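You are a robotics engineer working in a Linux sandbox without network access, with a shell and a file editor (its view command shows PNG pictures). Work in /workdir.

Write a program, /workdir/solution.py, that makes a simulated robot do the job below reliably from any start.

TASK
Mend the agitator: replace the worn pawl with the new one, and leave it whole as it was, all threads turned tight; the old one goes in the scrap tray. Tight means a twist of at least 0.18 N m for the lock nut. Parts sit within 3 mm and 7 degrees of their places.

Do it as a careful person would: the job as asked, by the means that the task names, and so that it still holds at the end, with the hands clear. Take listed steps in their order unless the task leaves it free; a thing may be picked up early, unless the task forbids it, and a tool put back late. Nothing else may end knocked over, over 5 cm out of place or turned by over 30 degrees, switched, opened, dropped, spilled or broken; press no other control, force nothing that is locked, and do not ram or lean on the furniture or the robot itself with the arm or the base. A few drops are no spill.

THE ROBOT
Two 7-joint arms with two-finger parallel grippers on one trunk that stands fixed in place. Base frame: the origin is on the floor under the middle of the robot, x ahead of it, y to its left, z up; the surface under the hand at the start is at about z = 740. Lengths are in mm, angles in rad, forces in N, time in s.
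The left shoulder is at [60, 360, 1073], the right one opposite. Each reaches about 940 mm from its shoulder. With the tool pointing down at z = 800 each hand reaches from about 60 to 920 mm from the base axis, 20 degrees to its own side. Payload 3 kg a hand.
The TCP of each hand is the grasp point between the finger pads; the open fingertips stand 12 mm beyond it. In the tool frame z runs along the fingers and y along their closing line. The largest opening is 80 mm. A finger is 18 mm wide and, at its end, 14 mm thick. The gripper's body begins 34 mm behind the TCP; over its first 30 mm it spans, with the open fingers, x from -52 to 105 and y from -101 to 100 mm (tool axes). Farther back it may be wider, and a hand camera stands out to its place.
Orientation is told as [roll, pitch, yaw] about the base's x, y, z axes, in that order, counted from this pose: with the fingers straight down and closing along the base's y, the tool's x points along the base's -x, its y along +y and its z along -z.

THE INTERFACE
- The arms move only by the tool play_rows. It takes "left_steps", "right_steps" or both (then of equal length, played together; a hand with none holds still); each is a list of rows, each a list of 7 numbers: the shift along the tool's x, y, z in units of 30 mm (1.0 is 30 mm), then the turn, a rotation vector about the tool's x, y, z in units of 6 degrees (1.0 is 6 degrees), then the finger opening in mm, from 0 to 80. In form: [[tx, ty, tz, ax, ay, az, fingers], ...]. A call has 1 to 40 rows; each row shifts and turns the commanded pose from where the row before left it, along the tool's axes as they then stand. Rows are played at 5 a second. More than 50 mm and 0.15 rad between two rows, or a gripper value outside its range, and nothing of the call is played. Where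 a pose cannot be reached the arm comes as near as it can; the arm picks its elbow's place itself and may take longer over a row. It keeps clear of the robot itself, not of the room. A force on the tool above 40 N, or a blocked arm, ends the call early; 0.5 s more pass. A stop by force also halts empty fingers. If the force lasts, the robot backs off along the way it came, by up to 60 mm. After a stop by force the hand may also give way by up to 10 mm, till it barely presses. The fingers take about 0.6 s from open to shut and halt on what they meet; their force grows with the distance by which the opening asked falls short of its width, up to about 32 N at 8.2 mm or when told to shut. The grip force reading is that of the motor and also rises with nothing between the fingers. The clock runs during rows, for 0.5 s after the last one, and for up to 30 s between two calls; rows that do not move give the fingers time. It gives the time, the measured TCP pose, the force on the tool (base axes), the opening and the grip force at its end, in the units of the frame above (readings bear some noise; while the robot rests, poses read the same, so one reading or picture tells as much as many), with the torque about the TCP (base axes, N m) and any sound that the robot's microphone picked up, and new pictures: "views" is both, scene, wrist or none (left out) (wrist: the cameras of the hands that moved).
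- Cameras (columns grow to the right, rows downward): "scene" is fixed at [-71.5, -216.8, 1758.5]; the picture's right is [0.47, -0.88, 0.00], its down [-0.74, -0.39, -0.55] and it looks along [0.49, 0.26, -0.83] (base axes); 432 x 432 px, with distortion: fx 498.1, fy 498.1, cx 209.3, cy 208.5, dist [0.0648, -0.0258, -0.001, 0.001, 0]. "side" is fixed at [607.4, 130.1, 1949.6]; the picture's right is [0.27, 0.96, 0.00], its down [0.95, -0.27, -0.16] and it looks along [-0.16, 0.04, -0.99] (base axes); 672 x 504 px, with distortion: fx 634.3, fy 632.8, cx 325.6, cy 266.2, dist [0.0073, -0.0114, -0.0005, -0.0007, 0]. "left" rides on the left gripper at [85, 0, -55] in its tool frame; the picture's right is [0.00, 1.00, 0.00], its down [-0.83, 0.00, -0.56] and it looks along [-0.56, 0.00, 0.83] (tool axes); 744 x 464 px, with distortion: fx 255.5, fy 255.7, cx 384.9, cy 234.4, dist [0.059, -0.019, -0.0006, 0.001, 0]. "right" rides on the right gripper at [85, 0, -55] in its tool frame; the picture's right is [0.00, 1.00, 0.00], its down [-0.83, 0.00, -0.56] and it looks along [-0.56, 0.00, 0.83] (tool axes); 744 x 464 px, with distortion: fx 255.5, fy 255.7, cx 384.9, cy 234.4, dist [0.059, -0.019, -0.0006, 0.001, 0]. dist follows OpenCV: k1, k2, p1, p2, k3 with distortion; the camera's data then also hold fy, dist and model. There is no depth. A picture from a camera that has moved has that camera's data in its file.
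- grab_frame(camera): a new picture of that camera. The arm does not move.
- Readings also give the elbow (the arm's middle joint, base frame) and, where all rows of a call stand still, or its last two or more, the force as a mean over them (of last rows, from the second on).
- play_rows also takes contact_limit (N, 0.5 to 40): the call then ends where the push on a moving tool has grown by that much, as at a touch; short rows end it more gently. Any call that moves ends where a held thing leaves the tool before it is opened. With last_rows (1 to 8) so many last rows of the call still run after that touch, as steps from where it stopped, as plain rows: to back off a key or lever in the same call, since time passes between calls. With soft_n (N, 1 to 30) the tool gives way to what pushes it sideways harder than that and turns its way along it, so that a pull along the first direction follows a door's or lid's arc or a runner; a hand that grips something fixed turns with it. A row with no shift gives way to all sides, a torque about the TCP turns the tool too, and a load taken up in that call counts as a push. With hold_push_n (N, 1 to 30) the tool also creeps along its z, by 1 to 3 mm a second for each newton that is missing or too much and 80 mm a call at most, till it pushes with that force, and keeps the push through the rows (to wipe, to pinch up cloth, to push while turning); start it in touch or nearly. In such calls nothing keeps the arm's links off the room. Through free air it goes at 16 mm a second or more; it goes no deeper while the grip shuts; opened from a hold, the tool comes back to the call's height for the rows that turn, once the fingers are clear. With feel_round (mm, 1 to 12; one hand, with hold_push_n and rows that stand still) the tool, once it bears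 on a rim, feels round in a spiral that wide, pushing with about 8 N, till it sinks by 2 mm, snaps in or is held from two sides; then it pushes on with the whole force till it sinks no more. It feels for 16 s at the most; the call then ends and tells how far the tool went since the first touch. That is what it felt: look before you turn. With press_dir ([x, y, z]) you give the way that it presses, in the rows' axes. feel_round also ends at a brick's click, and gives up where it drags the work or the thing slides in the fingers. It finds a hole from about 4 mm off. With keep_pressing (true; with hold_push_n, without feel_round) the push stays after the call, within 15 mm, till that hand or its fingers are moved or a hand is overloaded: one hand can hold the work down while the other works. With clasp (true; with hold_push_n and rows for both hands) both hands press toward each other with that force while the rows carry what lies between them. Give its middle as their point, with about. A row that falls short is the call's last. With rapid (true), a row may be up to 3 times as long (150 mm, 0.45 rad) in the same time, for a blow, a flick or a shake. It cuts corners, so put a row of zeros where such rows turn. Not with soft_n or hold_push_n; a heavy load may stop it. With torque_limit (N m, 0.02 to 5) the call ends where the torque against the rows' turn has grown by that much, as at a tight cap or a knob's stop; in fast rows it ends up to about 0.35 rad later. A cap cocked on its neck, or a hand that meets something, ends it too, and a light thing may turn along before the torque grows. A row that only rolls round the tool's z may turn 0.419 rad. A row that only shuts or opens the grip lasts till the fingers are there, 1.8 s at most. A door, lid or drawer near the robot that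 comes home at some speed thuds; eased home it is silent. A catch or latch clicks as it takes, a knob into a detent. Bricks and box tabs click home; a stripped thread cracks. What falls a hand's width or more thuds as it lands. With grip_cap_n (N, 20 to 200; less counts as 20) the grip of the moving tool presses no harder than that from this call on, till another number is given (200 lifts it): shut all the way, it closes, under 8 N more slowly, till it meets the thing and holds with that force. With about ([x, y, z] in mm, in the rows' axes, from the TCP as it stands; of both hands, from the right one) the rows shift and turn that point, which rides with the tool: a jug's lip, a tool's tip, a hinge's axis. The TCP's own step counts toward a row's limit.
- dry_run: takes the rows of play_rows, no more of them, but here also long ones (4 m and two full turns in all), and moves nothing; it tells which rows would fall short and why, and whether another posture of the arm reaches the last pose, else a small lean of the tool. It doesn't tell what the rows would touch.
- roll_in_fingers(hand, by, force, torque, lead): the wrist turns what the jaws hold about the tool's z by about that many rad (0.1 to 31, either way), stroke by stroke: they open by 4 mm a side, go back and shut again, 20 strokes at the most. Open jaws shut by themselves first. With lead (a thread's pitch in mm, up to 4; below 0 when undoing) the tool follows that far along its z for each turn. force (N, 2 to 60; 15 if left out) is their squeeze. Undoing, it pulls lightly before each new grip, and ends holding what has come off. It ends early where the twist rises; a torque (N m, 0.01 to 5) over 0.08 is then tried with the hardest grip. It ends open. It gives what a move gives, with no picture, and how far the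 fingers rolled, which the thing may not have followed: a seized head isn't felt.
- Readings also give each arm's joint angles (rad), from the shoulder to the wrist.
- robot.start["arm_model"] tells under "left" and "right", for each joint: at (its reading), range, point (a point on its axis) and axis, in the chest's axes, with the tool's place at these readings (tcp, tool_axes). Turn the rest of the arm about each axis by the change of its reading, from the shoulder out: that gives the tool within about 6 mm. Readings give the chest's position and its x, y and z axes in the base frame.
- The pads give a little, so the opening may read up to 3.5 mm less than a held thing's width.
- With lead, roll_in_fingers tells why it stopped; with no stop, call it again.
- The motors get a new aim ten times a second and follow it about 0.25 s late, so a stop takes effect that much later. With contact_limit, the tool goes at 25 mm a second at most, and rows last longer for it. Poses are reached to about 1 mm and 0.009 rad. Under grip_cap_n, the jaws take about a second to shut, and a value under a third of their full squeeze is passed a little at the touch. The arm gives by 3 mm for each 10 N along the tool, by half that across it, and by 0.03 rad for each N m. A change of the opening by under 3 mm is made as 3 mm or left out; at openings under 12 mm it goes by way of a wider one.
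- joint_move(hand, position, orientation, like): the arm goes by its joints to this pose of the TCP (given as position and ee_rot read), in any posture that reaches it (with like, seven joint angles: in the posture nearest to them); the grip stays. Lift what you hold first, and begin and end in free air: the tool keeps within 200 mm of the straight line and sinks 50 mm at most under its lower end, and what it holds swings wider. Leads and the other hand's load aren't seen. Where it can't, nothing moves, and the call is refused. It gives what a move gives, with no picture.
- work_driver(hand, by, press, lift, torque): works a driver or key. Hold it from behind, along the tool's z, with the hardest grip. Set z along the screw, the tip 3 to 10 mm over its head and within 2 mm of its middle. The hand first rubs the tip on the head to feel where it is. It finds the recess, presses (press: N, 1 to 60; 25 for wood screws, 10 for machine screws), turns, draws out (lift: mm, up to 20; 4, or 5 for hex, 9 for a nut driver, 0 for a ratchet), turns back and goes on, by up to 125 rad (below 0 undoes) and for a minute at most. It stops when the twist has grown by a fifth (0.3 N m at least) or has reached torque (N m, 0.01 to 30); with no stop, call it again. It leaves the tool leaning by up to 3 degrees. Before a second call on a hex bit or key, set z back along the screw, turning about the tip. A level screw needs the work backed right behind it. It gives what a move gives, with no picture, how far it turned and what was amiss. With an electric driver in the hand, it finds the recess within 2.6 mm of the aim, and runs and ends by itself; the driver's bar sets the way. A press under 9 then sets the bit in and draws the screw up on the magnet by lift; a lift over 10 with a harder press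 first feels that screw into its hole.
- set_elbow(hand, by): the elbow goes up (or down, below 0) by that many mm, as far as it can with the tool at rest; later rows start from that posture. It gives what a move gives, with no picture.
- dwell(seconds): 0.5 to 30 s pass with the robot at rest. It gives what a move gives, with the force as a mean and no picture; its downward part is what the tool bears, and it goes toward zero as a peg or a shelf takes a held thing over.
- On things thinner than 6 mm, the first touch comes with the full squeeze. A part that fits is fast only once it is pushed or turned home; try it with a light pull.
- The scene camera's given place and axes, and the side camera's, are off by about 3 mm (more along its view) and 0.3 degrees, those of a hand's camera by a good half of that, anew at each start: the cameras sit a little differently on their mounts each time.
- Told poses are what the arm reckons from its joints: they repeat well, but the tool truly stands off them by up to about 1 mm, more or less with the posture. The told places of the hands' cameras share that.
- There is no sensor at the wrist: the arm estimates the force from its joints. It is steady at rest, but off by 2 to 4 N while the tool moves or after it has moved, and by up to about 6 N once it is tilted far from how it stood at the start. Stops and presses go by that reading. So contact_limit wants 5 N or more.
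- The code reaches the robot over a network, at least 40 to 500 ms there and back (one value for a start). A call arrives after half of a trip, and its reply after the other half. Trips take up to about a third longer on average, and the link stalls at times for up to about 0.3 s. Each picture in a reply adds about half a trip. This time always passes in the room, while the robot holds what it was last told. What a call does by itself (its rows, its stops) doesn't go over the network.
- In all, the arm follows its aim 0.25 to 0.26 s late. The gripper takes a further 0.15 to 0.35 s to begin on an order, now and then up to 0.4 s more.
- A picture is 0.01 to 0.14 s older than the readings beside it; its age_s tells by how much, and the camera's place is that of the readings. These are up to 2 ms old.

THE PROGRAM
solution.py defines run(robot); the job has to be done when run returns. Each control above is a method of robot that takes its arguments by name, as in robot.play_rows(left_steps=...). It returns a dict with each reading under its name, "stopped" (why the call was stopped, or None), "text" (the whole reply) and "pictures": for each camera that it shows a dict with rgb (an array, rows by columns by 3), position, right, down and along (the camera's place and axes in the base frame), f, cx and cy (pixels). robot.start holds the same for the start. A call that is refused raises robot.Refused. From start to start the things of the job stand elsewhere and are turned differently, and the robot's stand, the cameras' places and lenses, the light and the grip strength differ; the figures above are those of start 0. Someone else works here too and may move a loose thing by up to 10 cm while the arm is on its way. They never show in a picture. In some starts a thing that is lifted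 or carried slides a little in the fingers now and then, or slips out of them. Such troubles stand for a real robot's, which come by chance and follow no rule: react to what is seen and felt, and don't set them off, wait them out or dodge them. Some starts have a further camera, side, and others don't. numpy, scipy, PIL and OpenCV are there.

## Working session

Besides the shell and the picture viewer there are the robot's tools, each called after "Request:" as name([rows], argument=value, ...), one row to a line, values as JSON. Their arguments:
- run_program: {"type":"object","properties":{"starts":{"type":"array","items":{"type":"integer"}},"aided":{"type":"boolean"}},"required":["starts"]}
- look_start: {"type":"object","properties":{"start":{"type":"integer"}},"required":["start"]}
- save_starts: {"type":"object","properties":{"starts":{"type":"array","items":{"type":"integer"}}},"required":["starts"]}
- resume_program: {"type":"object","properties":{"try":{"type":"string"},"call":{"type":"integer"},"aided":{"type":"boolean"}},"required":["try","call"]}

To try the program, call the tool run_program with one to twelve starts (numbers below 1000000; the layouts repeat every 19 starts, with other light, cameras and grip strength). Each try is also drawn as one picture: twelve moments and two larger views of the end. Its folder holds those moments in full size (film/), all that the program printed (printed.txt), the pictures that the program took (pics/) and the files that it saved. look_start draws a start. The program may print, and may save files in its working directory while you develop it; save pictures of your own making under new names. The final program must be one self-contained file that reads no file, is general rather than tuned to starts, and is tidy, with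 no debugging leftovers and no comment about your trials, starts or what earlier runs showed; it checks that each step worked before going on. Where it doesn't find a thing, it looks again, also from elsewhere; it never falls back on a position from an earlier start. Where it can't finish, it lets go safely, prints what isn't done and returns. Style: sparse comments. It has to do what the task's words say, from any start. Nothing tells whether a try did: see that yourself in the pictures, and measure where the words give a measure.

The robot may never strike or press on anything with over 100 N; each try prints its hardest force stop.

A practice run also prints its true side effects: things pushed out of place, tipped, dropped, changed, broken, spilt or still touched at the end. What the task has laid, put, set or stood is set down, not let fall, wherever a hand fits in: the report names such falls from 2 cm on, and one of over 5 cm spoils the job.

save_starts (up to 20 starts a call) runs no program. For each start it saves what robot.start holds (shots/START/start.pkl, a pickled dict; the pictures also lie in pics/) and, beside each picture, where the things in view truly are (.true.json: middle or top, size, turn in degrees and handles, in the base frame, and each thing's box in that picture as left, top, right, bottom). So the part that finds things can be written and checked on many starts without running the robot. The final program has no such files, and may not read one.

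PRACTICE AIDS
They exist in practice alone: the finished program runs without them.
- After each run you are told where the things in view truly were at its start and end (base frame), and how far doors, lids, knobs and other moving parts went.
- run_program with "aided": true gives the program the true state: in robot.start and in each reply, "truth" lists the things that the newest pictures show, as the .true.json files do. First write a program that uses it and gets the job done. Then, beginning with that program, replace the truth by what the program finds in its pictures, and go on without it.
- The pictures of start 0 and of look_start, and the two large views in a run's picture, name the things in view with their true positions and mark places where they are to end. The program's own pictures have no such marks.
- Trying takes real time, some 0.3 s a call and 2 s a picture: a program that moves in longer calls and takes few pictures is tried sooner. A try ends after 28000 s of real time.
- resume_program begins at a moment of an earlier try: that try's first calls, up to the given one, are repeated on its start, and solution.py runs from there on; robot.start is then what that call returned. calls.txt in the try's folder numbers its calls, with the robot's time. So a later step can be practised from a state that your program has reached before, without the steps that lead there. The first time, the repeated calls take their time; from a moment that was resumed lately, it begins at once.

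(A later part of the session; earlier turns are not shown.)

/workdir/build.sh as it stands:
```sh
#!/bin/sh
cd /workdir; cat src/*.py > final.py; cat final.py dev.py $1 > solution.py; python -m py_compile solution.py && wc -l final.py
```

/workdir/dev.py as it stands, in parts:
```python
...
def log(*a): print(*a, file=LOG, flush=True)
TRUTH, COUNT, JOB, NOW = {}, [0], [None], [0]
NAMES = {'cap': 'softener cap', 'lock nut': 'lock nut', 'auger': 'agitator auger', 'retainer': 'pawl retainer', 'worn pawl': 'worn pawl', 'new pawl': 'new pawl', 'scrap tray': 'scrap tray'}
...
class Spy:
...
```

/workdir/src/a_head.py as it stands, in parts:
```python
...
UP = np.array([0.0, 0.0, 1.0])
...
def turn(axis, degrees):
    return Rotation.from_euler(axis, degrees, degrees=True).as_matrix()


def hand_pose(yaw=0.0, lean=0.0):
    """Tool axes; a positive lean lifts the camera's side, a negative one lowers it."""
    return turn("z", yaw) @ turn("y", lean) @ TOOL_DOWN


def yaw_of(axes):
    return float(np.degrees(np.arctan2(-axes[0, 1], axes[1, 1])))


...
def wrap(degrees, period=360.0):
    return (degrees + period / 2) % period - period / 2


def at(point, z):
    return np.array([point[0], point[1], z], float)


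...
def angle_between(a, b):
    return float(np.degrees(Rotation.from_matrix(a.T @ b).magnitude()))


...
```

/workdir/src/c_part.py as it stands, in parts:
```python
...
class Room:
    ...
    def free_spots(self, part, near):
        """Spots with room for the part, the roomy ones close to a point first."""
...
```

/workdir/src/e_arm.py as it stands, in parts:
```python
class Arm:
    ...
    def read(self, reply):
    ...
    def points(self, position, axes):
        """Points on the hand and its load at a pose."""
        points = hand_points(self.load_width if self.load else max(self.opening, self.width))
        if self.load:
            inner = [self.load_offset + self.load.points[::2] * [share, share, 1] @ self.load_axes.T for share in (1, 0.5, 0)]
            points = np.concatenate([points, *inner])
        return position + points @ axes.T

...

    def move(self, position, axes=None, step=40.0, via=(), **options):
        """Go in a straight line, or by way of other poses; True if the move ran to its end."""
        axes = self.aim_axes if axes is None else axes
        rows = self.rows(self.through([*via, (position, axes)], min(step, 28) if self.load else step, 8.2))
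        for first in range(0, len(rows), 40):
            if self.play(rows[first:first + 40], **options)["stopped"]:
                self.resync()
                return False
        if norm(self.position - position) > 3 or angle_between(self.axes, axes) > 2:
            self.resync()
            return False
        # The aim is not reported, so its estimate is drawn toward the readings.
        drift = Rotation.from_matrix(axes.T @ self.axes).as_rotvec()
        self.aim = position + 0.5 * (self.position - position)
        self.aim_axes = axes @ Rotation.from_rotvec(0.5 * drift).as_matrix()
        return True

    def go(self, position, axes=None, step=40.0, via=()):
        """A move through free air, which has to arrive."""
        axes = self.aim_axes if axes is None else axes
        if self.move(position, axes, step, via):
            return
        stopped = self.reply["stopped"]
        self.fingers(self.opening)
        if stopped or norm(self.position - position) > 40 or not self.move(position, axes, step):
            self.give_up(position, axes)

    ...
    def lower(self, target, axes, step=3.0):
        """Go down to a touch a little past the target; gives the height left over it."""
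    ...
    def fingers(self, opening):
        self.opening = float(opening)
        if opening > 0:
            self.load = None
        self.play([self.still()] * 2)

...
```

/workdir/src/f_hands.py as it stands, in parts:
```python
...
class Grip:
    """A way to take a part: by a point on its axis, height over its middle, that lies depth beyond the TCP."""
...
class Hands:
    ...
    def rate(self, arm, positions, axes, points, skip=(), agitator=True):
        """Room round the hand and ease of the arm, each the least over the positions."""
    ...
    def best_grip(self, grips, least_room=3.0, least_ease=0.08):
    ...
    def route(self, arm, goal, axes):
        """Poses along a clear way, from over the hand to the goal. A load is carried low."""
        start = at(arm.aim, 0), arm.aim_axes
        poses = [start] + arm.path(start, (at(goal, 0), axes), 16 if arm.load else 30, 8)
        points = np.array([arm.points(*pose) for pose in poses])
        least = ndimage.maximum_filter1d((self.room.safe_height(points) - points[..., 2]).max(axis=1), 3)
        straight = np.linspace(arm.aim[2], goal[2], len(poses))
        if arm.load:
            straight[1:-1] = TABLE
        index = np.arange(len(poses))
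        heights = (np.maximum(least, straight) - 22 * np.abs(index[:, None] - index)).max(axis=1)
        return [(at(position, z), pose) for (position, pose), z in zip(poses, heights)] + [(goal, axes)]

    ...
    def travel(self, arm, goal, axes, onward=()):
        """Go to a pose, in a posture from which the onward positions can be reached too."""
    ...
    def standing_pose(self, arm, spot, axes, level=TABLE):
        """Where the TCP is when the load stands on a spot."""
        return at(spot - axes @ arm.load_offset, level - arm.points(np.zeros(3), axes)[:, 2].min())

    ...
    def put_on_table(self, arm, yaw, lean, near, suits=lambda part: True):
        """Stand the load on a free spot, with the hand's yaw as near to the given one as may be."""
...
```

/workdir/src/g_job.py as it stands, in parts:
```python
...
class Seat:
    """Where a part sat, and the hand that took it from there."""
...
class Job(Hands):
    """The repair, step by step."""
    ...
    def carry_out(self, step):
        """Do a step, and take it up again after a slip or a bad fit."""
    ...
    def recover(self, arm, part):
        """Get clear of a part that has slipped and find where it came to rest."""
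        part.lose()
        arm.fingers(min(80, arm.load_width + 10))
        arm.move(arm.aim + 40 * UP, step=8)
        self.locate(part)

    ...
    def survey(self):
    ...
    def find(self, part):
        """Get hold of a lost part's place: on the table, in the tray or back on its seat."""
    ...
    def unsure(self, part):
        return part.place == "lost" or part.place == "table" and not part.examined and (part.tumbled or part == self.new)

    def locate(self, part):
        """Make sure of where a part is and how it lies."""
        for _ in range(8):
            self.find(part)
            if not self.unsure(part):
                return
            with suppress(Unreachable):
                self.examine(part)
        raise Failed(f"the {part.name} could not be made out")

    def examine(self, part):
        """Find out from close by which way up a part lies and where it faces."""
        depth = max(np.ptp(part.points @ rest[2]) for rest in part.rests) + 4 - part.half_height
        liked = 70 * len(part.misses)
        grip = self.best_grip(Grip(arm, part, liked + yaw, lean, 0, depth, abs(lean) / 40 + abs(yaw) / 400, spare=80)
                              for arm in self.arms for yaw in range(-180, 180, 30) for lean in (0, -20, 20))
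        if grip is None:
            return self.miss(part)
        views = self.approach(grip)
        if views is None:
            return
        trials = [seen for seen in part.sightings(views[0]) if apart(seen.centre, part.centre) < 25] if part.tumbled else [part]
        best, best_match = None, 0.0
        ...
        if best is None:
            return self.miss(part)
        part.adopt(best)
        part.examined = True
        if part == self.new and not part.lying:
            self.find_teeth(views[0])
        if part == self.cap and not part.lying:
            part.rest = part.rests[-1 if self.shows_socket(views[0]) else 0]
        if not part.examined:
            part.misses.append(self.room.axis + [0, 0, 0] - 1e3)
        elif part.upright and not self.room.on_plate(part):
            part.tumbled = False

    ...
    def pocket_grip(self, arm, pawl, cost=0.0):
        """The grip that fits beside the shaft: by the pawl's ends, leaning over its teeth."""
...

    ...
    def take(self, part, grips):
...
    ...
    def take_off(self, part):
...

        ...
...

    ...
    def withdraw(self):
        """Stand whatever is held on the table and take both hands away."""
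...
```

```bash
        """Turn the new pawl toward its teeth, which ripple one long edge; their phase tells which way is up."""
        pawl, along = self.new, np.linspace(-9.5, 9.5, 39)
        wave = np.hanning(43)[2:-2] * np.exp(2j * np.pi * along / 4.4)
        edge = box((4.4, 5.0, 5.6), along, (8.5,))
        ripples = []
        for yaw in (pawl.yaw, pawl.yaw + 180):
            pixels = view.project(pawl.centre + edge @ turn("z", yaw).T)
            lines = np.array([view.sample(paint, pixels) for paint in ("orange", "light")]).reshape(6, -1)
            ripples.append((lines - lines.mean(axis=1, keepdims=True)) @ wave)
        front, back = np.abs(ripples).sum(axis=1)
        pawl.examined = max(front, back) > 2 * min(front, back)
        pawl.yaw = wrap(pawl.yaw + 180 * (back > front))
        self.ripples = ripples[int(back > front)]
        phase = np.angle(ripples[int(back > front)].sum(), deg=True)
        pawl.rest = pawl.rests[-1 if pawl.tumbled and abs(wrap(phase - 60)) > 90 else 0]

    def shows_socket(self, view):
        """Whether the cap turns its underside up, which has a small ring in its middle."""
        profile = [view.sample("light", view.project(self.cap.top + rings((radius, 0)))).mean() for radius in range(1, 13)]
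        self.profile = np.array(profile)
        return np.ptp(profile) > 0.1

    def in_tray(self, view):
        """Whether a picture shows something lying in the tray."""
        outlines = view.blobs("red") if view else []
        if not outlines:
            return False
        inside = cv2.fillConvexPoly(np.zeros_like(view.hidden), max(outlines, key=cv2.contourArea).astype(np.int32), 1)
        odd = cv2.erode(inside, np.ones((9, 9), np.uint8)) & (view.paints["red"] < 0.45) & (view.hidden == 0)
        return cv2.erode(odd, np.ones((3, 3), np.uint8)).sum() > 8

    # Taking

    def round_grips(self, part):
        lean, depth, liked = (43, 3.7, 90) if part == self.retainer else (0, 0, 0)
        liked = yaw_of(part.seat.axes) if part.seat else liked
        return [Grip(self.left, part, liked + yaw, lean, part.neck[0], depth, abs(yaw) / 400) for yaw in range(-180, 180, 30)]

    def pocket_grip(self, arm, pawl, cost=0.0):
        """The grip that fits beside the shaft: by the pawl's ends, leaning over its teeth."""
        return Grip(arm, pawl, wrap(pawl.yaw + 180), -35, 9.9, 4.4, cost, spare=16)

    def plain_grips(self, part, arms):
        """Grips from above, for moving a part as it lies."""
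        height, depth = (part.neck[0], 0) if part.upright else (part.waist[0], 6 * part.round_body)
        step = 90 if not part.round_body else 180 if part.lying else 30
        return [Grip(arm, part, wrap(part.yaw + yaw), lean, height, depth, 0.5 + abs(lean) / 50 + abs(wrap(part.yaw + yaw)) / 600)
                for arm in arms for yaw in range(0, 360, step) for lean in (0, -20, 20)]

    def righting_grips(self, part):
        """Grips from the side of a toppled part's top, from which the hand can tip it up."""
        if part.upright or part == self.worn:
            return []
        step = 360 if part.lying else 30 if part.round_body else 90
        return [Grip(arm, part, wrap(part.yaw + yaw + 180 * (lean < 0)), lean, part.waist[0], 10, cost)
                for arm in self.arms for yaw in range(0, 360, step)
                for lean, cost in ((50, 0), (-33, 0), (43, 0.2), (-25, 0.2), (35, 0.4))]

    def inspect(self, grip):
        """Come down over a part and fit the grip to it; False if the grip has to be planned anew."""
        part, before, opening = grip.part, grip.part.centre, grip.opening
        views = self.approach(grip)
        if views is None or self.unsure(part):
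            return False
        if not self.measure(part, views, 3 if part.place == "seat" and part.seat else 1):
            self.miss(part)
            return False
        if part.place == "seat" and part == self.auger and apart(part.centre, before) < 3:
            part.centre = before
        elif part.place == "seat" and part in self.stack and not part.seat:
            self.set_axis(part)
        error = wrap(part.yaw - grip.yaw, 90) if part.has_yaw else 0.0
        grip.yaw += error
        return abs(error) < 20 and abs(opening - grip.opening) < 4

    def take(self, part, grips):
        """Get a part into one of the wanted grips, standing it up or moving it first if need be."""
        for _ in range(16):
            self.locate(part)
            seated = part.place == "seat"
            if seated:
                grip = wanted = self.best_grip(grips(part))
            else:
                wanted = self.best_grip(grips(part), 8, 0.15) if not part.tumbled or part == self.worn else None
                grip = wanted or self.best_grip(self.righting_grips(part)) or self.best_grip(self.plain_grips(part, self.arms))
            if grip is None:
                break
            try:
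                if not self.inspect(grip):
                    continue
                if not self.close_on(grip):
                    self.miss(part)
                    continue
            except Unreachable:
                continue
            if seated:
                self.lift_off(grip)
            if wanted:
                return grip
            self.relocate(grip, grips)
        raise Failed(f"the {part.name} could not be gripped")

    def relocate(self, grip, grips):
        """Stand the held part, tipped up if the grip is for that, where it can be taken as wanted."""
        part, yaw, lean, near = grip.part, grip.yaw, grip.lean, grip.part.centre
        if part.upright or part == self.worn:
            side = part.seat.arm.sign if part != self.worn else -1
            near = self.room.axis + [-20, 230 * side, 0]
            yaw += yaw_of(part.seat.axes) + 180 - part.yaw if part == self.new else 0
        elif abs(lean) > 22:
            lean = -33 if lean > 0 else 50
        self.put_on_table(grip.arm, yaw, lean, near,
                          lambda laid: self.best_grip(self.righting_grips(laid) or grips(laid), 12, 0.2))

    def lift_off(self, grip):
        """Draw the gripped part slowly off its seat."""
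        arm, part = grip.arm, grip.part
        part.seat = part.seat or Seat(part.centre, part.yaw, arm, grip.axes)
        if part == self.nut:
            self.unscrew(arm)
        start = arm.aim
        arm.go(start + 20 * UP, step=2)
        if part in self.stack:
            arm.go(at(start, max(start[2] + 30, SHAFT_TOP + 20 - (arm.load_points() @ arm.axes[2]).min())), step=8)
        else:
            arm.go(arm.aim + 32 * heading(part.yaw), step=8)

    def unscrew(self, arm):
        depth = arm.load_offset[2]
        for stroke in range(7):
            if "come off" in arm.roll(by=-20, force=30, lead=-1.25, **({} if stroke else {"torque": 1.0})):
                break
        else:
            self.note_seated(self.nut)
            arm.fingers(55)
            raise Misplaced("the lock nut does not come off")
        arm.fingers(0)
        self.nut.centre, arm.aim_axes = arm.position + depth * arm.axes[:, 2], arm.axes
        if abs(arm.width - arm.load_width) > 3:
            raise Dropped(arm, self.nut)
        self.hold(arm, self.nut)

    def take_off(self, part):
        if part.place == "seat":
            grip = self.take(part, self.round_grips)
            self.put_on_table(grip.arm, grip.yaw, grip.lean, self.room.axis + [-40, 200, 0],
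                              lambda laid: self.best_grip(self.round_grips(laid), 12, 0.2))

    # The pawls

    def find_worn(self):
        arm, axis = self.left, self.room.axis
        for yaw in (0, -45, 45):
            with suppress(Unreachable):
                self.travel(arm, at(axis + 60 * heading(yaw), TABLE + 250), hand_pose(yaw))
            view = self.look(arm)
            pixels = view.project(axis + rings((PAWL_CIRCLE, 127), count=360))
            orange, brown = (ndimage.uniform_filter1d(view.sample(paint, pixels), 45, mode="wrap") for paint in ("orange", "brown"))
            sound = np.array([np.roll(orange, -quarter) for quarter in (90, 180, 270)])
            pocket = int(np.argmax(sound.sum(axis=0) - orange))
            if np.median(sound[:, pocket]) > max(0.5, 2 * orange[pocket]) and brown[pocket] > 0.2:
                self.worn.yaw = float(pocket)
                self.worn.centre = at(axis + PAWL_CIRCLE * heading(pocket), self.worn.level)
                return
        raise Failed("no worn pawl is to be seen in the carrier")

    def scrap_worn(self):
        pawl = self.worn
        arms = [arm for arm in self.arms if arm.chain.solve(self.tray.top + 100 * UP, hand_pose(0, -20))[1] > 0.1]

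        def grips(part):
            if part.place == "seat":
                return [self.pocket_grip(arm, part, 0 if arm in arms else 0.7) for arm in self.arms]
            return self.plain_grips(part, arms or self.arms)

        for _ in range(3):
            self.locate(pawl)
            if pawl.place == "tray":
                return
            grip = self.take(pawl, grips)
            if self.lay_in_tray(grip.arm):
                return
            arms = [self.other(grip.arm)]
            self.relocate(grip, grips)
        raise Failed("the scrap tray could not be reached")

    def tray_pose(self, arm):
        yaws = sorted(range(-180, 180, 20), key=lambda yaw: abs(wrap(yaw - self.tray.yaw - 90, 180)) + 0.4 * abs(yaw))
        poses = (hand_pose(yaw, lean) for least_ease in (0.3, 0.1) for lean in (0, -20) for yaw in yaws
                 if self.can_stand(arm, self.tray.centre, hand_pose(yaw, lean), TRAY_FLOOR, [self.tray], 10, least_ease))
        return next(poses, None)

    def lay_in_tray(self, arm):
        """Set the worn pawl down in the tray; False if this arm can't."""
        for _ in range(6):
            axes, spot = self.tray_pose(arm), self.tray.centre
            if axes is None:
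                break
            target = self.standing_pose(arm, spot, axes, TRAY_FLOOR)
            with suppress(Unreachable):
                self.travel(arm, target + 42 * UP, axes, [target, target + 130 * UP])
                view = self.look(arm)
                floor = view.project(at(spot, TRAY_FLOOR) + rings((28, 0)))
                if np.sum(view.shows(floor) & (view.sample("red", floor) < 0.4)) > 0.35 * view.shows(floor).sum():
                    arm.go(target + 130 * UP)
                    self.look(arm)
                    continue
                self.set_down(arm, spot, axes, TRAY_FLOOR)
                self.worn.place = "tray"
                arm.move(target + 110 * UP)
                if not self.in_tray(self.look(arm)):
                    self.worn.lose()
                    raise Misplaced("the worn pawl is not in the tray")
                return True
        return False

    def fit_new(self):
        seat = self.new.seat = self.worn.seat
        grip = self.take(self.new, lambda pawl: [self.pocket_grip(seat.arm, pawl)])
        self.let_go(grip, self.insert(grip.arm, 18, 1.5, 32 * heading(seat.yaw)))

    # Building up

    def over_seat(self, arm, height, aside=0.0):
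        """Bring the load to a height over its seat; gives where the TCP is when it sits there."""
        seat = arm.load.seat
        target = seat.centre - seat.axes @ arm.load_offset
        self.travel(arm, target + aside + (height + 8) * UP, seat.axes, [target])
        if np.any(aside):
            arm.go(target + (height + 6) * UP, step=8)
        arm.settle(target + height * UP, seat.axes)
        return target

    def insert(self, arm, height, slack, aside=0.0):
        """Lower the load onto its seat, feeling for the way in where it sticks.

        slack is how early a touch may come, since a part can slide down in the fingers.
        """
        part, axes = arm.load, arm.load.seat.axes
        above = self.over_seat(arm, height, aside) + height * UP
        depth = above[2] - height + part.perch
        for _ in range(3):
            for _ in range(3):
                gap = arm.lower(at(arm.position, depth), axes)
                if gap < slack:
                    return True
                held = "two sides" in arm.press_down(10, feel_round=4)
                left = arm.position[2] - depth
                if left < slack + 5 * held and (held or left < 1.5):
                    return True
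                if left > gap - 1.5:
                    break
            arm.go(at(arm.aim, above[2] + 4), step=5)
            arm.settle(above, axes)
        raise Failed(f"the {part.name} does not go into its place")

    def press_cap(self, arm):
        """Push the cap home; True once it has snapped."""
        target = self.over_seat(arm, 46)
        arm.sounds = ""
        arm.lower(target, self.cap.seat.axes)
        for newtons in (22, 30):
            if "snap" not in arm.sounds:
                arm.press_down(newtons, rows=10)
        if "snap" not in arm.sounds:
            arm.move(arm.aim + 8 * UP, step=3)
            arm.move(at(arm.aim, target[2] - 16), step=1.5, contact_limit=38)
        return "snap" in arm.sounds

    def screw_on(self, arm):
        """Turn the nut down; True once it is tight."""
        return any("twist" in arm.roll(by=25, force=20, lead=1.25, torque=0.3) for _ in range(7))

    def put_back(self, part):
        grip = self.take(part, self.round_grips)
        height = SHAFT_TOP + 14 - (part.level - part.half_height)
        if part == self.cap:
            fast = self.press_cap(grip.arm)
        elif part == self.nut:
            fast = self.insert(grip.arm, height, 6) and self.screw_on(grip.arm)
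        else:
            fast = self.insert(grip.arm, height, 10)
        self.let_go(grip, fast)

    def let_go(self, grip, fast):
        """Release a fitted part, draw back and see that it sits."""
        arm, part = grip.arm, grip.part
        arm.fingers(grip.opening)
        self.note_seated(part)
        grip.yaw, views = yaw_of(arm.axes), []
        for position in grip.lookouts()[::-1]:
            arm.go(position, grip.axes, step=15)
            views.insert(0, self.look(arm))
        if part in (self.auger, self.retainer):
            return
        if not (self.measure(part, views, 3) and fast and part.centre[2] < part.seat.centre[2] + 2.2):
            raise Misplaced(f"the {part.name} does not sit fast in its place")

    def withdraw(self):
        """Stand whatever is held on the table and take both hands away."""
        for arm in self.arms:
            if arm.load:
                with suppress(Failed):
                    arm.move(arm.aim + 20 * UP, step=4)
                    self.put_on_table(arm, yaw_of(arm.axes), lean_of(arm.axes), arm.position)
            if arm.load:
                with suppress(Dropped):
                    arm.lower(at(arm.aim, TABLE + 15), arm.aim_axes, step=5)
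            arm.fingers(min(80, arm.width + 12))
        for arm in self.arms:
            self.go_home(arm)


def run(robot):
    job = Job(robot)
    steps = list(job.steps())
    try:
        while steps:
            job.carry_out(steps[0][1])
            steps.pop(0)
    except (Failed, robot.Refused) as reason:
        print(f"Stopped: {reason}.")
        print("Not done: " + "; ".join(name for name, _ in steps) + ".")
    else:
        print("The agitator is mended.")
    try:
        job.withdraw()
    except (Failed, robot.Refused) as reason:
        print(f"The hands are not clear: {reason}.")
EOF
python - <<'EOF'
p='/workdir/dev.py'; s=open(p).read()
a=s.index("wrapm(Job, 'measure'"); b=s.index("_init = Job.__init__")
s=s[:a]+'''def tilt(p): return np.degrees(np.arccos(p.rest[2, 2]))
def versus(p):
    t = TRUTH.get(NAMES[p.name])
    return f'{p.name} {p.place} {p.centre} yaw {p.yaw:.0f} tilt {tilt(p):.0f}' + (f' ERR {p.centre - t[0]} {wrap(p.yaw - t[1]):.0f} ttilt {t[2]}' if t and p.centre is not None else '')
wrapm(Job, 'measure', lambda s, a, r: f'pics {[getattr(v,"number",0) for v in a[1]]} match {LAST[0][1]:.2f} ' + versus(a[0]))
wrapm(Job, 'find_teeth', lambda s, a, r: f'{s.new.examined} pic {a[0].number} amp {np.abs(s.ripples)} ph {np.angle(s.ripples, deg=True)} ' + versus(s.new))
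wrapm(Job, 'shows_socket', lambda s, a, r: f'{r} pic {a[0].number} {100 * s.profile} ' + versus(s.cap))
wrapm(Job, 'examine', lambda s, a, r: f'{a[0].examined} tumbled {a[0].tumbled} pic {COUNT[0]} ' + versus(a[0]))
wrapm(Job, 'inspect', lambda s, a, r: f'{r} {a[0].arm.side} yaw {a[0].yaw:.0f} lean {a[0].lean} ' + versus(a[0].part))
wrapm(Job, 'close_on', lambda s, a, r: f'{r} {a[0].arm.load_offset}')
wrapm(Job, 'in_tray', lambda s, a, r: f'{r} pic {COUNT[0]}')
for n in ('survey', 'find_worn', 'scrap_worn', 'fit_new', 'take_off', 'put_back', 'withdraw', 'search', 'relocate', 'put_on_table', 'insert', 'recover', 'miss', 'lay_in_tray', 'press_cap', 'screw_on'):
    wrapm(Job, n, lambda s, a, r: f'DONE {r if isinstance(r, (bool, np.bool_)) else ""} {[x.name for x in a if isinstance(x, Part)]} t={NOW[0]}')
wrapm(Job, 'travel', lambda s, a, r: None)
wrapm(Arm, 'swing', lambda s, a, r: None if r else f'REFUSED {a[0]}')
_track = Part.track
def track(s, *a):
    old = s.centre; _track(s, *a)
    if s.centre is not old and (old is None or apart(old, s.centre) > 6): log('* track', versus(s))
Part.track = track
'''+s[b:]
s=s.replace("parts = {p.name: (p.place, p.centre, p.yaw, p.rest) for p in JOB[0].room.parts}","parts = {p.name: (p.place, p.centre, p.yaw, p.rest) for p in JOB[0].room.parts}")
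open(p,'w').write(s)
EOF
./build.sh
```

```text
1542 final.py
```

```bash
cd /workdir && python - <<'EOF'
def sub(p, *pairs):
    s=open(p).read()
    for a,b in pairs:
        assert s.count(a)==1,(p,a,s.count(a))
        s=s.replace(a,b)
    open(p,'w').write(s)
open('ed.py','w').write('''def sub(p, *pairs):
    p='/workdir/src/'+p if '/' not in p else p
    s=open(p).read()
    for a,b in pairs:
        assert s.count(a)==1,(p,a,s.count(a))
        s=s.replace(a,b)
    open(p,'w').write(s)
''')
sub('src/g_job.py',
('''        for _ in range(8):
            self.find(part)
            if not self.unsure(part):
                return
            with suppress(Unreachable):
                self.examine(part)
''','''        for attempt in range(8):
            self.find(part)
            if not self.unsure(part):
                return
            with suppress(Unreachable):
                self.examine(part, wrap(70 * attempt, 240))
'''),
('def examine(self, part):','def examine(self, part, liked_yaw):'),
('''        liked = 70 * len(part.misses)
''',''),
('Grip(arm, part, liked + yaw, lean, 0, depth,','Grip(arm, part, liked_yaw + yaw, lean, 0, depth,'),
('''        if not part.examined:
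            part.misses.append(self.room.axis + [0, 0, 0] - 1e3)
        elif part.upright and not''','''        if part.examined and part.upright and not'''),
('gap = arm.lower(at(arm.position, depth), axes)','gap = arm.lower(at(arm.aim, depth), axes)'),
('if left < slack + 5 * held and (held or left < 1.5):','if left < slack + 5 * held:'),
('            arm.go(position, grip.axes, step=15)\n            views.insert','            arm.move(position, grip.axes, step=15)\n            views.insert'),
)
sub('src/f_hands.py',('16 if arm.load else 30, 8)','25, 8)'))
sub('src/e_arm.py',('min(step, 28) if self.load else step, 8.2','step, 8.2'),('axes=None, step=40.0, via=(), **options','axes=None, step=35.0, via=(), **options'),('axes=None, step=40.0, via=()):','axes=None, step=35.0, via=()):'))
EOF
./build.sh; cat > toss.py <<'EOF'


def toss(job, part, grips, rng):
    grip = job.take(part, grips); arm = grip.arm
    t = TRUTH.get(NAMES[part.name])
    log(f'TAKEN {part.name} ttilt {t[2]} yawerr {wrap(part.yaw - t[1]):.0f} t={NOW[0]:.0f}')
    side = arm.sign
    for k in range(40):
        spots = job.room.free_spots(part, job.room.axis + [rng.uniform(-120, 60), side * rng.uniform(170, 330), 0])
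        spot = spots[rng.integers(min(12, len(spots)))]
        axes = hand_pose(rng.uniform(-180, 180), rng.choice([-45, 70, 70, 0]))
        tip = angle_between(axes, turn('z', yaw_of(axes) - yaw_of(arm.axes)) @ arm.axes)
        h = rng.choice([25, 60, 120]) if tip > 55 else rng.choice([100, 160])
        pos = job.standing_pose(arm, spot, axes) + h * UP
        room, ease = job.rate(arm, [pos], axes, arm.points(np.zeros(3), np.eye(3)))
        if room > 15 and ease > .3 and (tip > 55 or k > 12 or rng.random() < .15):
            try: job.travel(arm, pos, axes); break
            except Unreachable: pass
    part.centre = arm.position + arm.axes @ arm.load_offset
    arm.fingers(min(80, arm.load_width + 22)); job.robot.dwell(seconds=2)
    log(f'TOSS {part.name} h={h} tip={tip:.0f} t={NOW[0]:.0f}')
    job.recover(arm, part)

def tosses(job, part, grips, rng, n):
    try:
        for _ in range(n):
            job.carry_out(lambda: toss(job, part, grips, rng))
        def last():
            grip = job.take(part, grips); t = TRUTH.get(NAMES[part.name])
            log(f'TAKEN {part.name} ttilt {t[2]} yawerr {wrap(part.yaw - t[1]):.0f} t={NOW[0]:.0f}')
            job.put_on_table(grip.arm, grip.yaw, grip.lean, job.room.axis + [-40, 300 * grip.arm.sign, 0], lambda laid: job.best_grip(grips(laid), 12, .2))
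        job.carry_out(last)
    except Failed as e:
        t = TRUTH.get(NAMES[part.name])
        log(f'GAVEUP {part.name}: {e} truth {np.array(t[0]) - job.room.axis} ttilt {t[2]} t={NOW[0]:.0f}')
        job.withdraw()
        if part.place != 'table': part.place = 'tray'

def run(robot):
    try:
        job = Job(Spy(robot)); rng = np.random.default_rng(int(abs(robot.start['left_position'][0] * 1000 + robot.start['right_position'][1] * 10)) + SEED)
        job.survey()
        if PLAN.get('new pawl'):
            job.new.seat = Seat(job.room.axis + [0, 26, 118], 90, job.left, hand_pose(-90 + rng.uniform(-90, 200), -35))
            tosses(job, job.new, lambda p: [job.pocket_grip(job.left, p)], rng, PLAN['new pawl'])
        for part in job.stack:
            if not any(PLAN.get(p.name) for p in job.stack[job.stack.index(part):]): break
            job.carry_out(lambda: job.take_off(part))
            if PLAN.get(part.name): tosses(job, part, job.round_grips, rng, PLAN[part.name])
    except Exception:
        log(traceback.format_exc()); print('CRASH', traceback.format_exc()[-100:])
EOF
```

```text
1539 final.py
```

Request:
run_program(starts=[0,7,8,10,14,16,18,1,2,3,13,9], aided=true)

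```text
start 0: the program ran to its end; ended at 738 s after 270 calls; force stops 0; side effects: none; picture: runs/021_start0/film.png
truly, at the start (base frame, mm): new pawl middle [352.0, -161.0, 748.0], turned -77.0 degrees; agitator auger middle [460.0, 110.0, 883.0], turned -90.0 degrees; softener cap middle [460.0, 110.0, 952.0], turned -90.0 degrees; scrap tray top [649.0, -118.0, 744.0], turned -112.0 degrees; scrap tray middle [649.0, -118.0, 754.0], turned -112.0 degrees
truly, at the end (base frame, mm): new pawl middle [434.0, 110.0, 858.0], turned 180.0 degrees; agitator auger middle [460.0, 110.0, 883.0], turned -90.0 degrees; softener cap middle [460.0, 110.0, 952.0], turned -90.0 degrees; worn pawl middle [663.0, -125.0, 750.0], turned 160.0 degrees; scrap tray top [649.0, -118.0, 744.0], turned -112.0 degrees
The agitator is mended.

start 7: the program ran to its end; ended at 915 s after 397 calls; force stops 1, the hardest at 40 N; side effects: none; picture: runs/021_start7/film.png
truly, at the start (base frame, mm): new pawl middle [593.0, -22.0, 748.0], turned -7.0 degrees; agitator auger middle [660.0, 310.0, 883.0], turned -90.0 degrees; softener cap middle [660.0, 310.0, 952.0], turned -90.0 degrees; scrap tray top [727.0, 94.0, 744.0], turned -60.0 degrees
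truly, at the end (base frame, mm): new pawl middle [634.0, 310.0, 858.0], turned 179.0 degrees; agitator auger middle [659.0, 311.0, 883.0], turned -90.0 degrees; softener cap middle [660.0, 310.0, 952.0], turned -86.0 degrees; worn pawl middle [737.0, 95.0, 750.0], turned -160.0 degrees; scrap tray top [728.0, 93.0, 744.0], turned -60.0 degrees
Trying again: the new pawl slipped out of the fingers.
Trying again: the cap does not sit fast in its place.
The agitator is mended.

start 8: the program ran to its end; ended at 466 s after 145 calls; force stops 0; side effects: none; picture: runs/021_start8/film.png
truly, at the start (base frame, mm): new pawl middle [820.0, 2.0, 748.0], turned -148.0 degrees; agitator auger middle [760.0, 210.0, 883.0], turned -90.0 degrees; softener cap middle [760.0, 210.0, 952.0], turned -90.0 degrees; scrap tray top [706.0, -110.0, 744.0], turned -147.0 degrees
truly, at the end (base frame, mm): new pawl middle [820.0, 2.0, 748.0], turned -148.0 degrees; ratchet pawl middle [760.0, 184.0, 858.0], turned -90.0 degrees; ratchet pawl middle [786.0, 210.0, 858.0], turned 0.0 degrees; ratchet pawl middle [760.0, 236.0, 858.0], turned 90.0 degrees; pawl retainer middle [630.0, 570.0, 750.0], turned -60.0 degrees; agitator auger middle [748.0, 571.0, 786.0], turned -90.0 degrees; lock nut middle [629.0, 480.0, 748.0], turned -91.0 degrees; softener cap middle [718.0, 421.0, 770.0], turned -90.0 degrees; worn pawl middle [705.0, -110.0, 752.0], turned 121.0 degrees; scrap tray top [706.0, -110.0, 744.0], turned -147.0 degrees
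Stopped: the new pawl could not be gripped.
Not done: fit the new pawl; refit the retainer; refit the auger; refit the lock nut; refit the cap.

start 10: the program ran to its end; ended at 742 s after 290 calls; force stops 0; side effects: none; picture: runs/021_start10/film.png
truly, at the start (base frame, mm): new pawl middle [573.0, -141.0, 748.0], turned -61.0 degrees; agitator auger middle [760.0, 110.0, 883.0], turned -90.0 degrees; softener cap middle [760.0, 110.0, 952.0], turned -90.0 degrees; scrap tray top [823.0, -106.0, 744.0], turned 166.0 degrees
truly, at the end (base frame, mm): new pawl middle [734.0, 111.0, 858.0], turned 180.0 degrees; agitator auger middle [760.0, 111.0, 883.0], turned -90.0 degrees; softener cap middle [760.0, 110.0, 952.0], turned -91.0 degrees; worn pawl middle [824.0, -111.0, 752.0], turned -100.0 degrees; scrap tray top [823.0, -106.0, 744.0], turned 166.0 degrees
The agitator is mended.

start 14: the program ran to its end; ended at 806 s after 285 calls; force stops 0; side effects: none; picture: runs/021_start14/film.png
truly, at the start (base frame, mm): new pawl middle [400.0, 110.0, 748.0], turned 127.0 degrees; agitator auger middle [560.0, 110.0, 883.0], turned -90.0 degrees; softener cap middle [560.0, 110.0, 952.0], turned -90.0 degrees; scrap tray top [493.0, -198.0, 744.0], turned -52.0 degrees; agitator base middle [560.0, 110.0, 847.0], turned -90.0 degrees; scrap tray middle [493.0, -198.0, 754.0], turned -52.0 degrees
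truly, at the end (base frame, mm): new pawl middle [533.0, 110.0, 858.0], turned -180.0 degrees; agitator auger middle [560.0, 109.0, 883.0], turned -90.0 degrees; softener cap middle [560.0, 110.0, 952.0], turned -90.0 degrees; worn pawl middle [502.0, -194.0, 750.0], turned -140.0 degrees; scrap tray top [493.0, -198.0, 744.0], turned -52.0 degrees
The agitator is mended.

start 16: the program ran to its end; ended at 806 s after 294 calls; force stops 0; side effects: none; picture: runs/021_start16/film.png
truly, at the start (base frame, mm): new pawl middle [423.0, -5.0, 748.0], turned 131.0 degrees; agitator auger middle [510.0, 160.0, 883.0], turned -90.0 degrees; softener cap middle [510.0, 160.0, 952.0], turned -90.0 degrees; scrap tray top [479.0, -151.0, 744.0], turned -11.0 degrees; agitator base middle [510.0, 160.0, 847.0], turned -90.0 degrees
truly, at the end (base frame, mm): new pawl middle [484.0, 159.0, 858.0], turned -180.0 degrees; agitator auger middle [510.0, 160.0, 883.0], turned -90.0 degrees; softener cap middle [510.0, 160.0, 952.0], turned -29.0 degrees; worn pawl middle [481.0, -142.0, 750.0], turned -100.0 degrees; scrap tray top [479.0, -151.0, 744.0], turned -11.0 degrees
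The agitator is mended.

start 18: the program ran to its end; ended at 815 s after 317 calls; force stops 1, the hardest at 40 N; side effects: none; picture: runs/021_start18/film.png
truly, at the start (base frame, mm): new pawl middle [602.0, -135.0, 748.0], turned -130.0 degrees; agitator auger middle [660.0, 110.0, 883.0], turned -90.0 degrees; softener cap middle [660.0, 110.0, 952.0], turned -90.0 degrees; scrap tray top [772.0, -157.0, 744.0], turned -64.0 degrees; scrap tray middle [772.0, -157.0, 754.0], turned -64.0 degrees; agitator base middle [660.0, 110.0, 847.0], turned -90.0 degrees
truly, at the end (base frame, mm): new pawl middle [634.0, 109.0, 858.0], turned -180.0 degrees; agitator auger middle [659.0, 111.0, 883.0], turned -89.0 degrees; softener cap middle [660.0, 110.0, 952.0], turned -87.0 degrees; worn pawl middle [787.0, -160.0, 750.0], turned -160.0 degrees; scrap tray top [772.0, -157.0, 744.0], turned -64.0 degrees
Trying again: the cap does not sit fast in its place.
The agitator is mended.

start 1: the program ran to its end; ended at 853 s after 305 calls; force stops 0; side effects: none; picture: runs/021_start1/film.png
truly, at the start (base frame, mm): new pawl middle [565.0, -59.0, 748.0], turned 7.0 degrees; agitator auger middle [660.0, 160.0, 883.0], turned -90.0 degrees; softener cap middle [660.0, 160.0, 952.0], turned -90.0 degrees; scrap tray top [861.0, -110.0, 744.0], turned -67.0 degrees
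truly, at the end (base frame, mm): new pawl middle [634.0, 160.0, 858.0], turned 179.0 degrees; agitator auger middle [659.0, 160.0, 883.0], turned -85.0 degrees; softener cap middle [660.0, 160.0, 952.0], turned -90.0 degrees; worn pawl middle [861.0, -116.0, 752.0], turned -160.0 degrees; scrap tray top [862.0, -110.0, 744.0], turned -67.0 degrees
Trying again: the auger slipped out of the fingers.
The agitator is mended.

start 2: the program ran to its end; ended at 746 s after 278 calls; force stops 0; side effects: none; picture: runs/021_start2/film.png
truly, at the start (base frame, mm): new pawl middle [460.0, 172.0, 748.0], turned -27.0 degrees; agitator auger middle [660.0, 260.0, 883.0], turned -90.0 degrees; softener cap middle [660.0, 260.0, 952.0], turned -90.0 degrees; scrap tray top [684.0, 23.0, 744.0], turned -17.0 degrees; scrap tray middle [684.0, 23.0, 754.0], turned -17.0 degrees
truly, at the end (base frame, mm): new pawl middle [634.0, 260.0, 858.0], turned -180.0 degrees; agitator auger middle [659.0, 261.0, 883.0], turned -90.0 degrees; softener cap middle [660.0, 260.0, 952.0], turned -90.0 degrees; worn pawl middle [689.0, 30.0, 750.0], turned -120.0 degrees; scrap tray top [684.0, 23.0, 744.0], turned -17.0 degrees
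The agitator is mended.

start 3: the program ran to its end; ended at 821 s after 314 calls; force stops 0; side effects: none; picture: runs/021_start3/film.png
truly, at the start (base frame, mm): new pawl middle [575.0, 1.0, 748.0], turned 112.0 degrees; agitator auger middle [560.0, 160.0, 883.0], turned -90.0 degrees; softener cap middle [560.0, 160.0, 952.0], turned -90.0 degrees; scrap tray top [503.0, -96.0, 744.0], turned -84.0 degrees; scrap tray middle [503.0, -96.0, 754.0], turned -84.0 degrees
truly, at the end (base frame, mm): new pawl middle [534.0, 160.0, 858.0], turned -180.0 degrees; agitator auger middle [560.0, 160.0, 883.0], turned -92.0 degrees; softener cap middle [560.0, 160.0, 952.0], turned 0.0 degrees; worn pawl middle [514.0, -98.0, 750.0], turned 180.0 degrees; scrap tray top [503.0, -96.0, 744.0], turned -84.0 degrees
Trying again: the auger slipped out of the fingers.
The agitator is mended.

start 13: the program ran to its end; ended at 772 s after 280 calls; force stops 0; side effects: none; picture: runs/021_start13/film.png
truly, at the start (base frame, mm): new pawl middle [672.0, -68.0, 748.0], turned 157.0 degrees; agitator auger middle [660.0, 260.0, 883.0], turned -90.0 degrees; softener cap middle [660.0, 260.0, 952.0], turned -90.0 degrees; scrap tray top [609.0, 76.0, 744.0], turned -169.0 degrees
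truly, at the end (base frame, mm): new pawl middle [634.0, 260.0, 858.0], turned 180.0 degrees; agitator auger middle [660.0, 261.0, 883.0], turned -90.0 degrees; softener cap middle [660.0, 260.0, 952.0], turned -90.0 degrees; worn pawl middle [610.0, 82.0, 750.0], turned -80.0 degrees; scrap tray top [609.0, 77.0, 744.0], turned -169.0 degrees
The agitator is mended.

start 9: the program ran to its end; ended at 947 s after 323 calls; force stops 1, the hardest at 42 N; side effects: none; picture: runs/021_start9/film.png
truly, at the start (base frame, mm): new pawl middle [525.0, -64.0, 748.0], turned 104.0 degrees; agitator auger middle [610.0, 160.0, 883.0], turned -90.0 degrees; softener cap middle [610.0, 160.0, 952.0], turned -90.0 degrees; scrap tray top [684.0, -19.0, 744.0], turned -180.0 degrees; agitator base middle [610.0, 160.0, 847.0], turned -90.0 degrees; scrap tray middle [684.0, -19.0, 754.0], turned -180.0 degrees
truly, at the end (base frame, mm): new pawl middle [584.0, 161.0, 858.0], turned 179.0 degrees; agitator auger middle [609.0, 160.0, 883.0], turned -92.0 degrees; softener cap middle [610.0, 160.0, 952.0], turned -88.0 degrees; worn pawl middle [685.0, -31.0, 750.0], turned 100.0 degrees; scrap tray top [684.0, -19.0, 744.0], turned -180.0 degrees
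Trying again: the cap does not sit fast in its place.
The agitator is mended.
```

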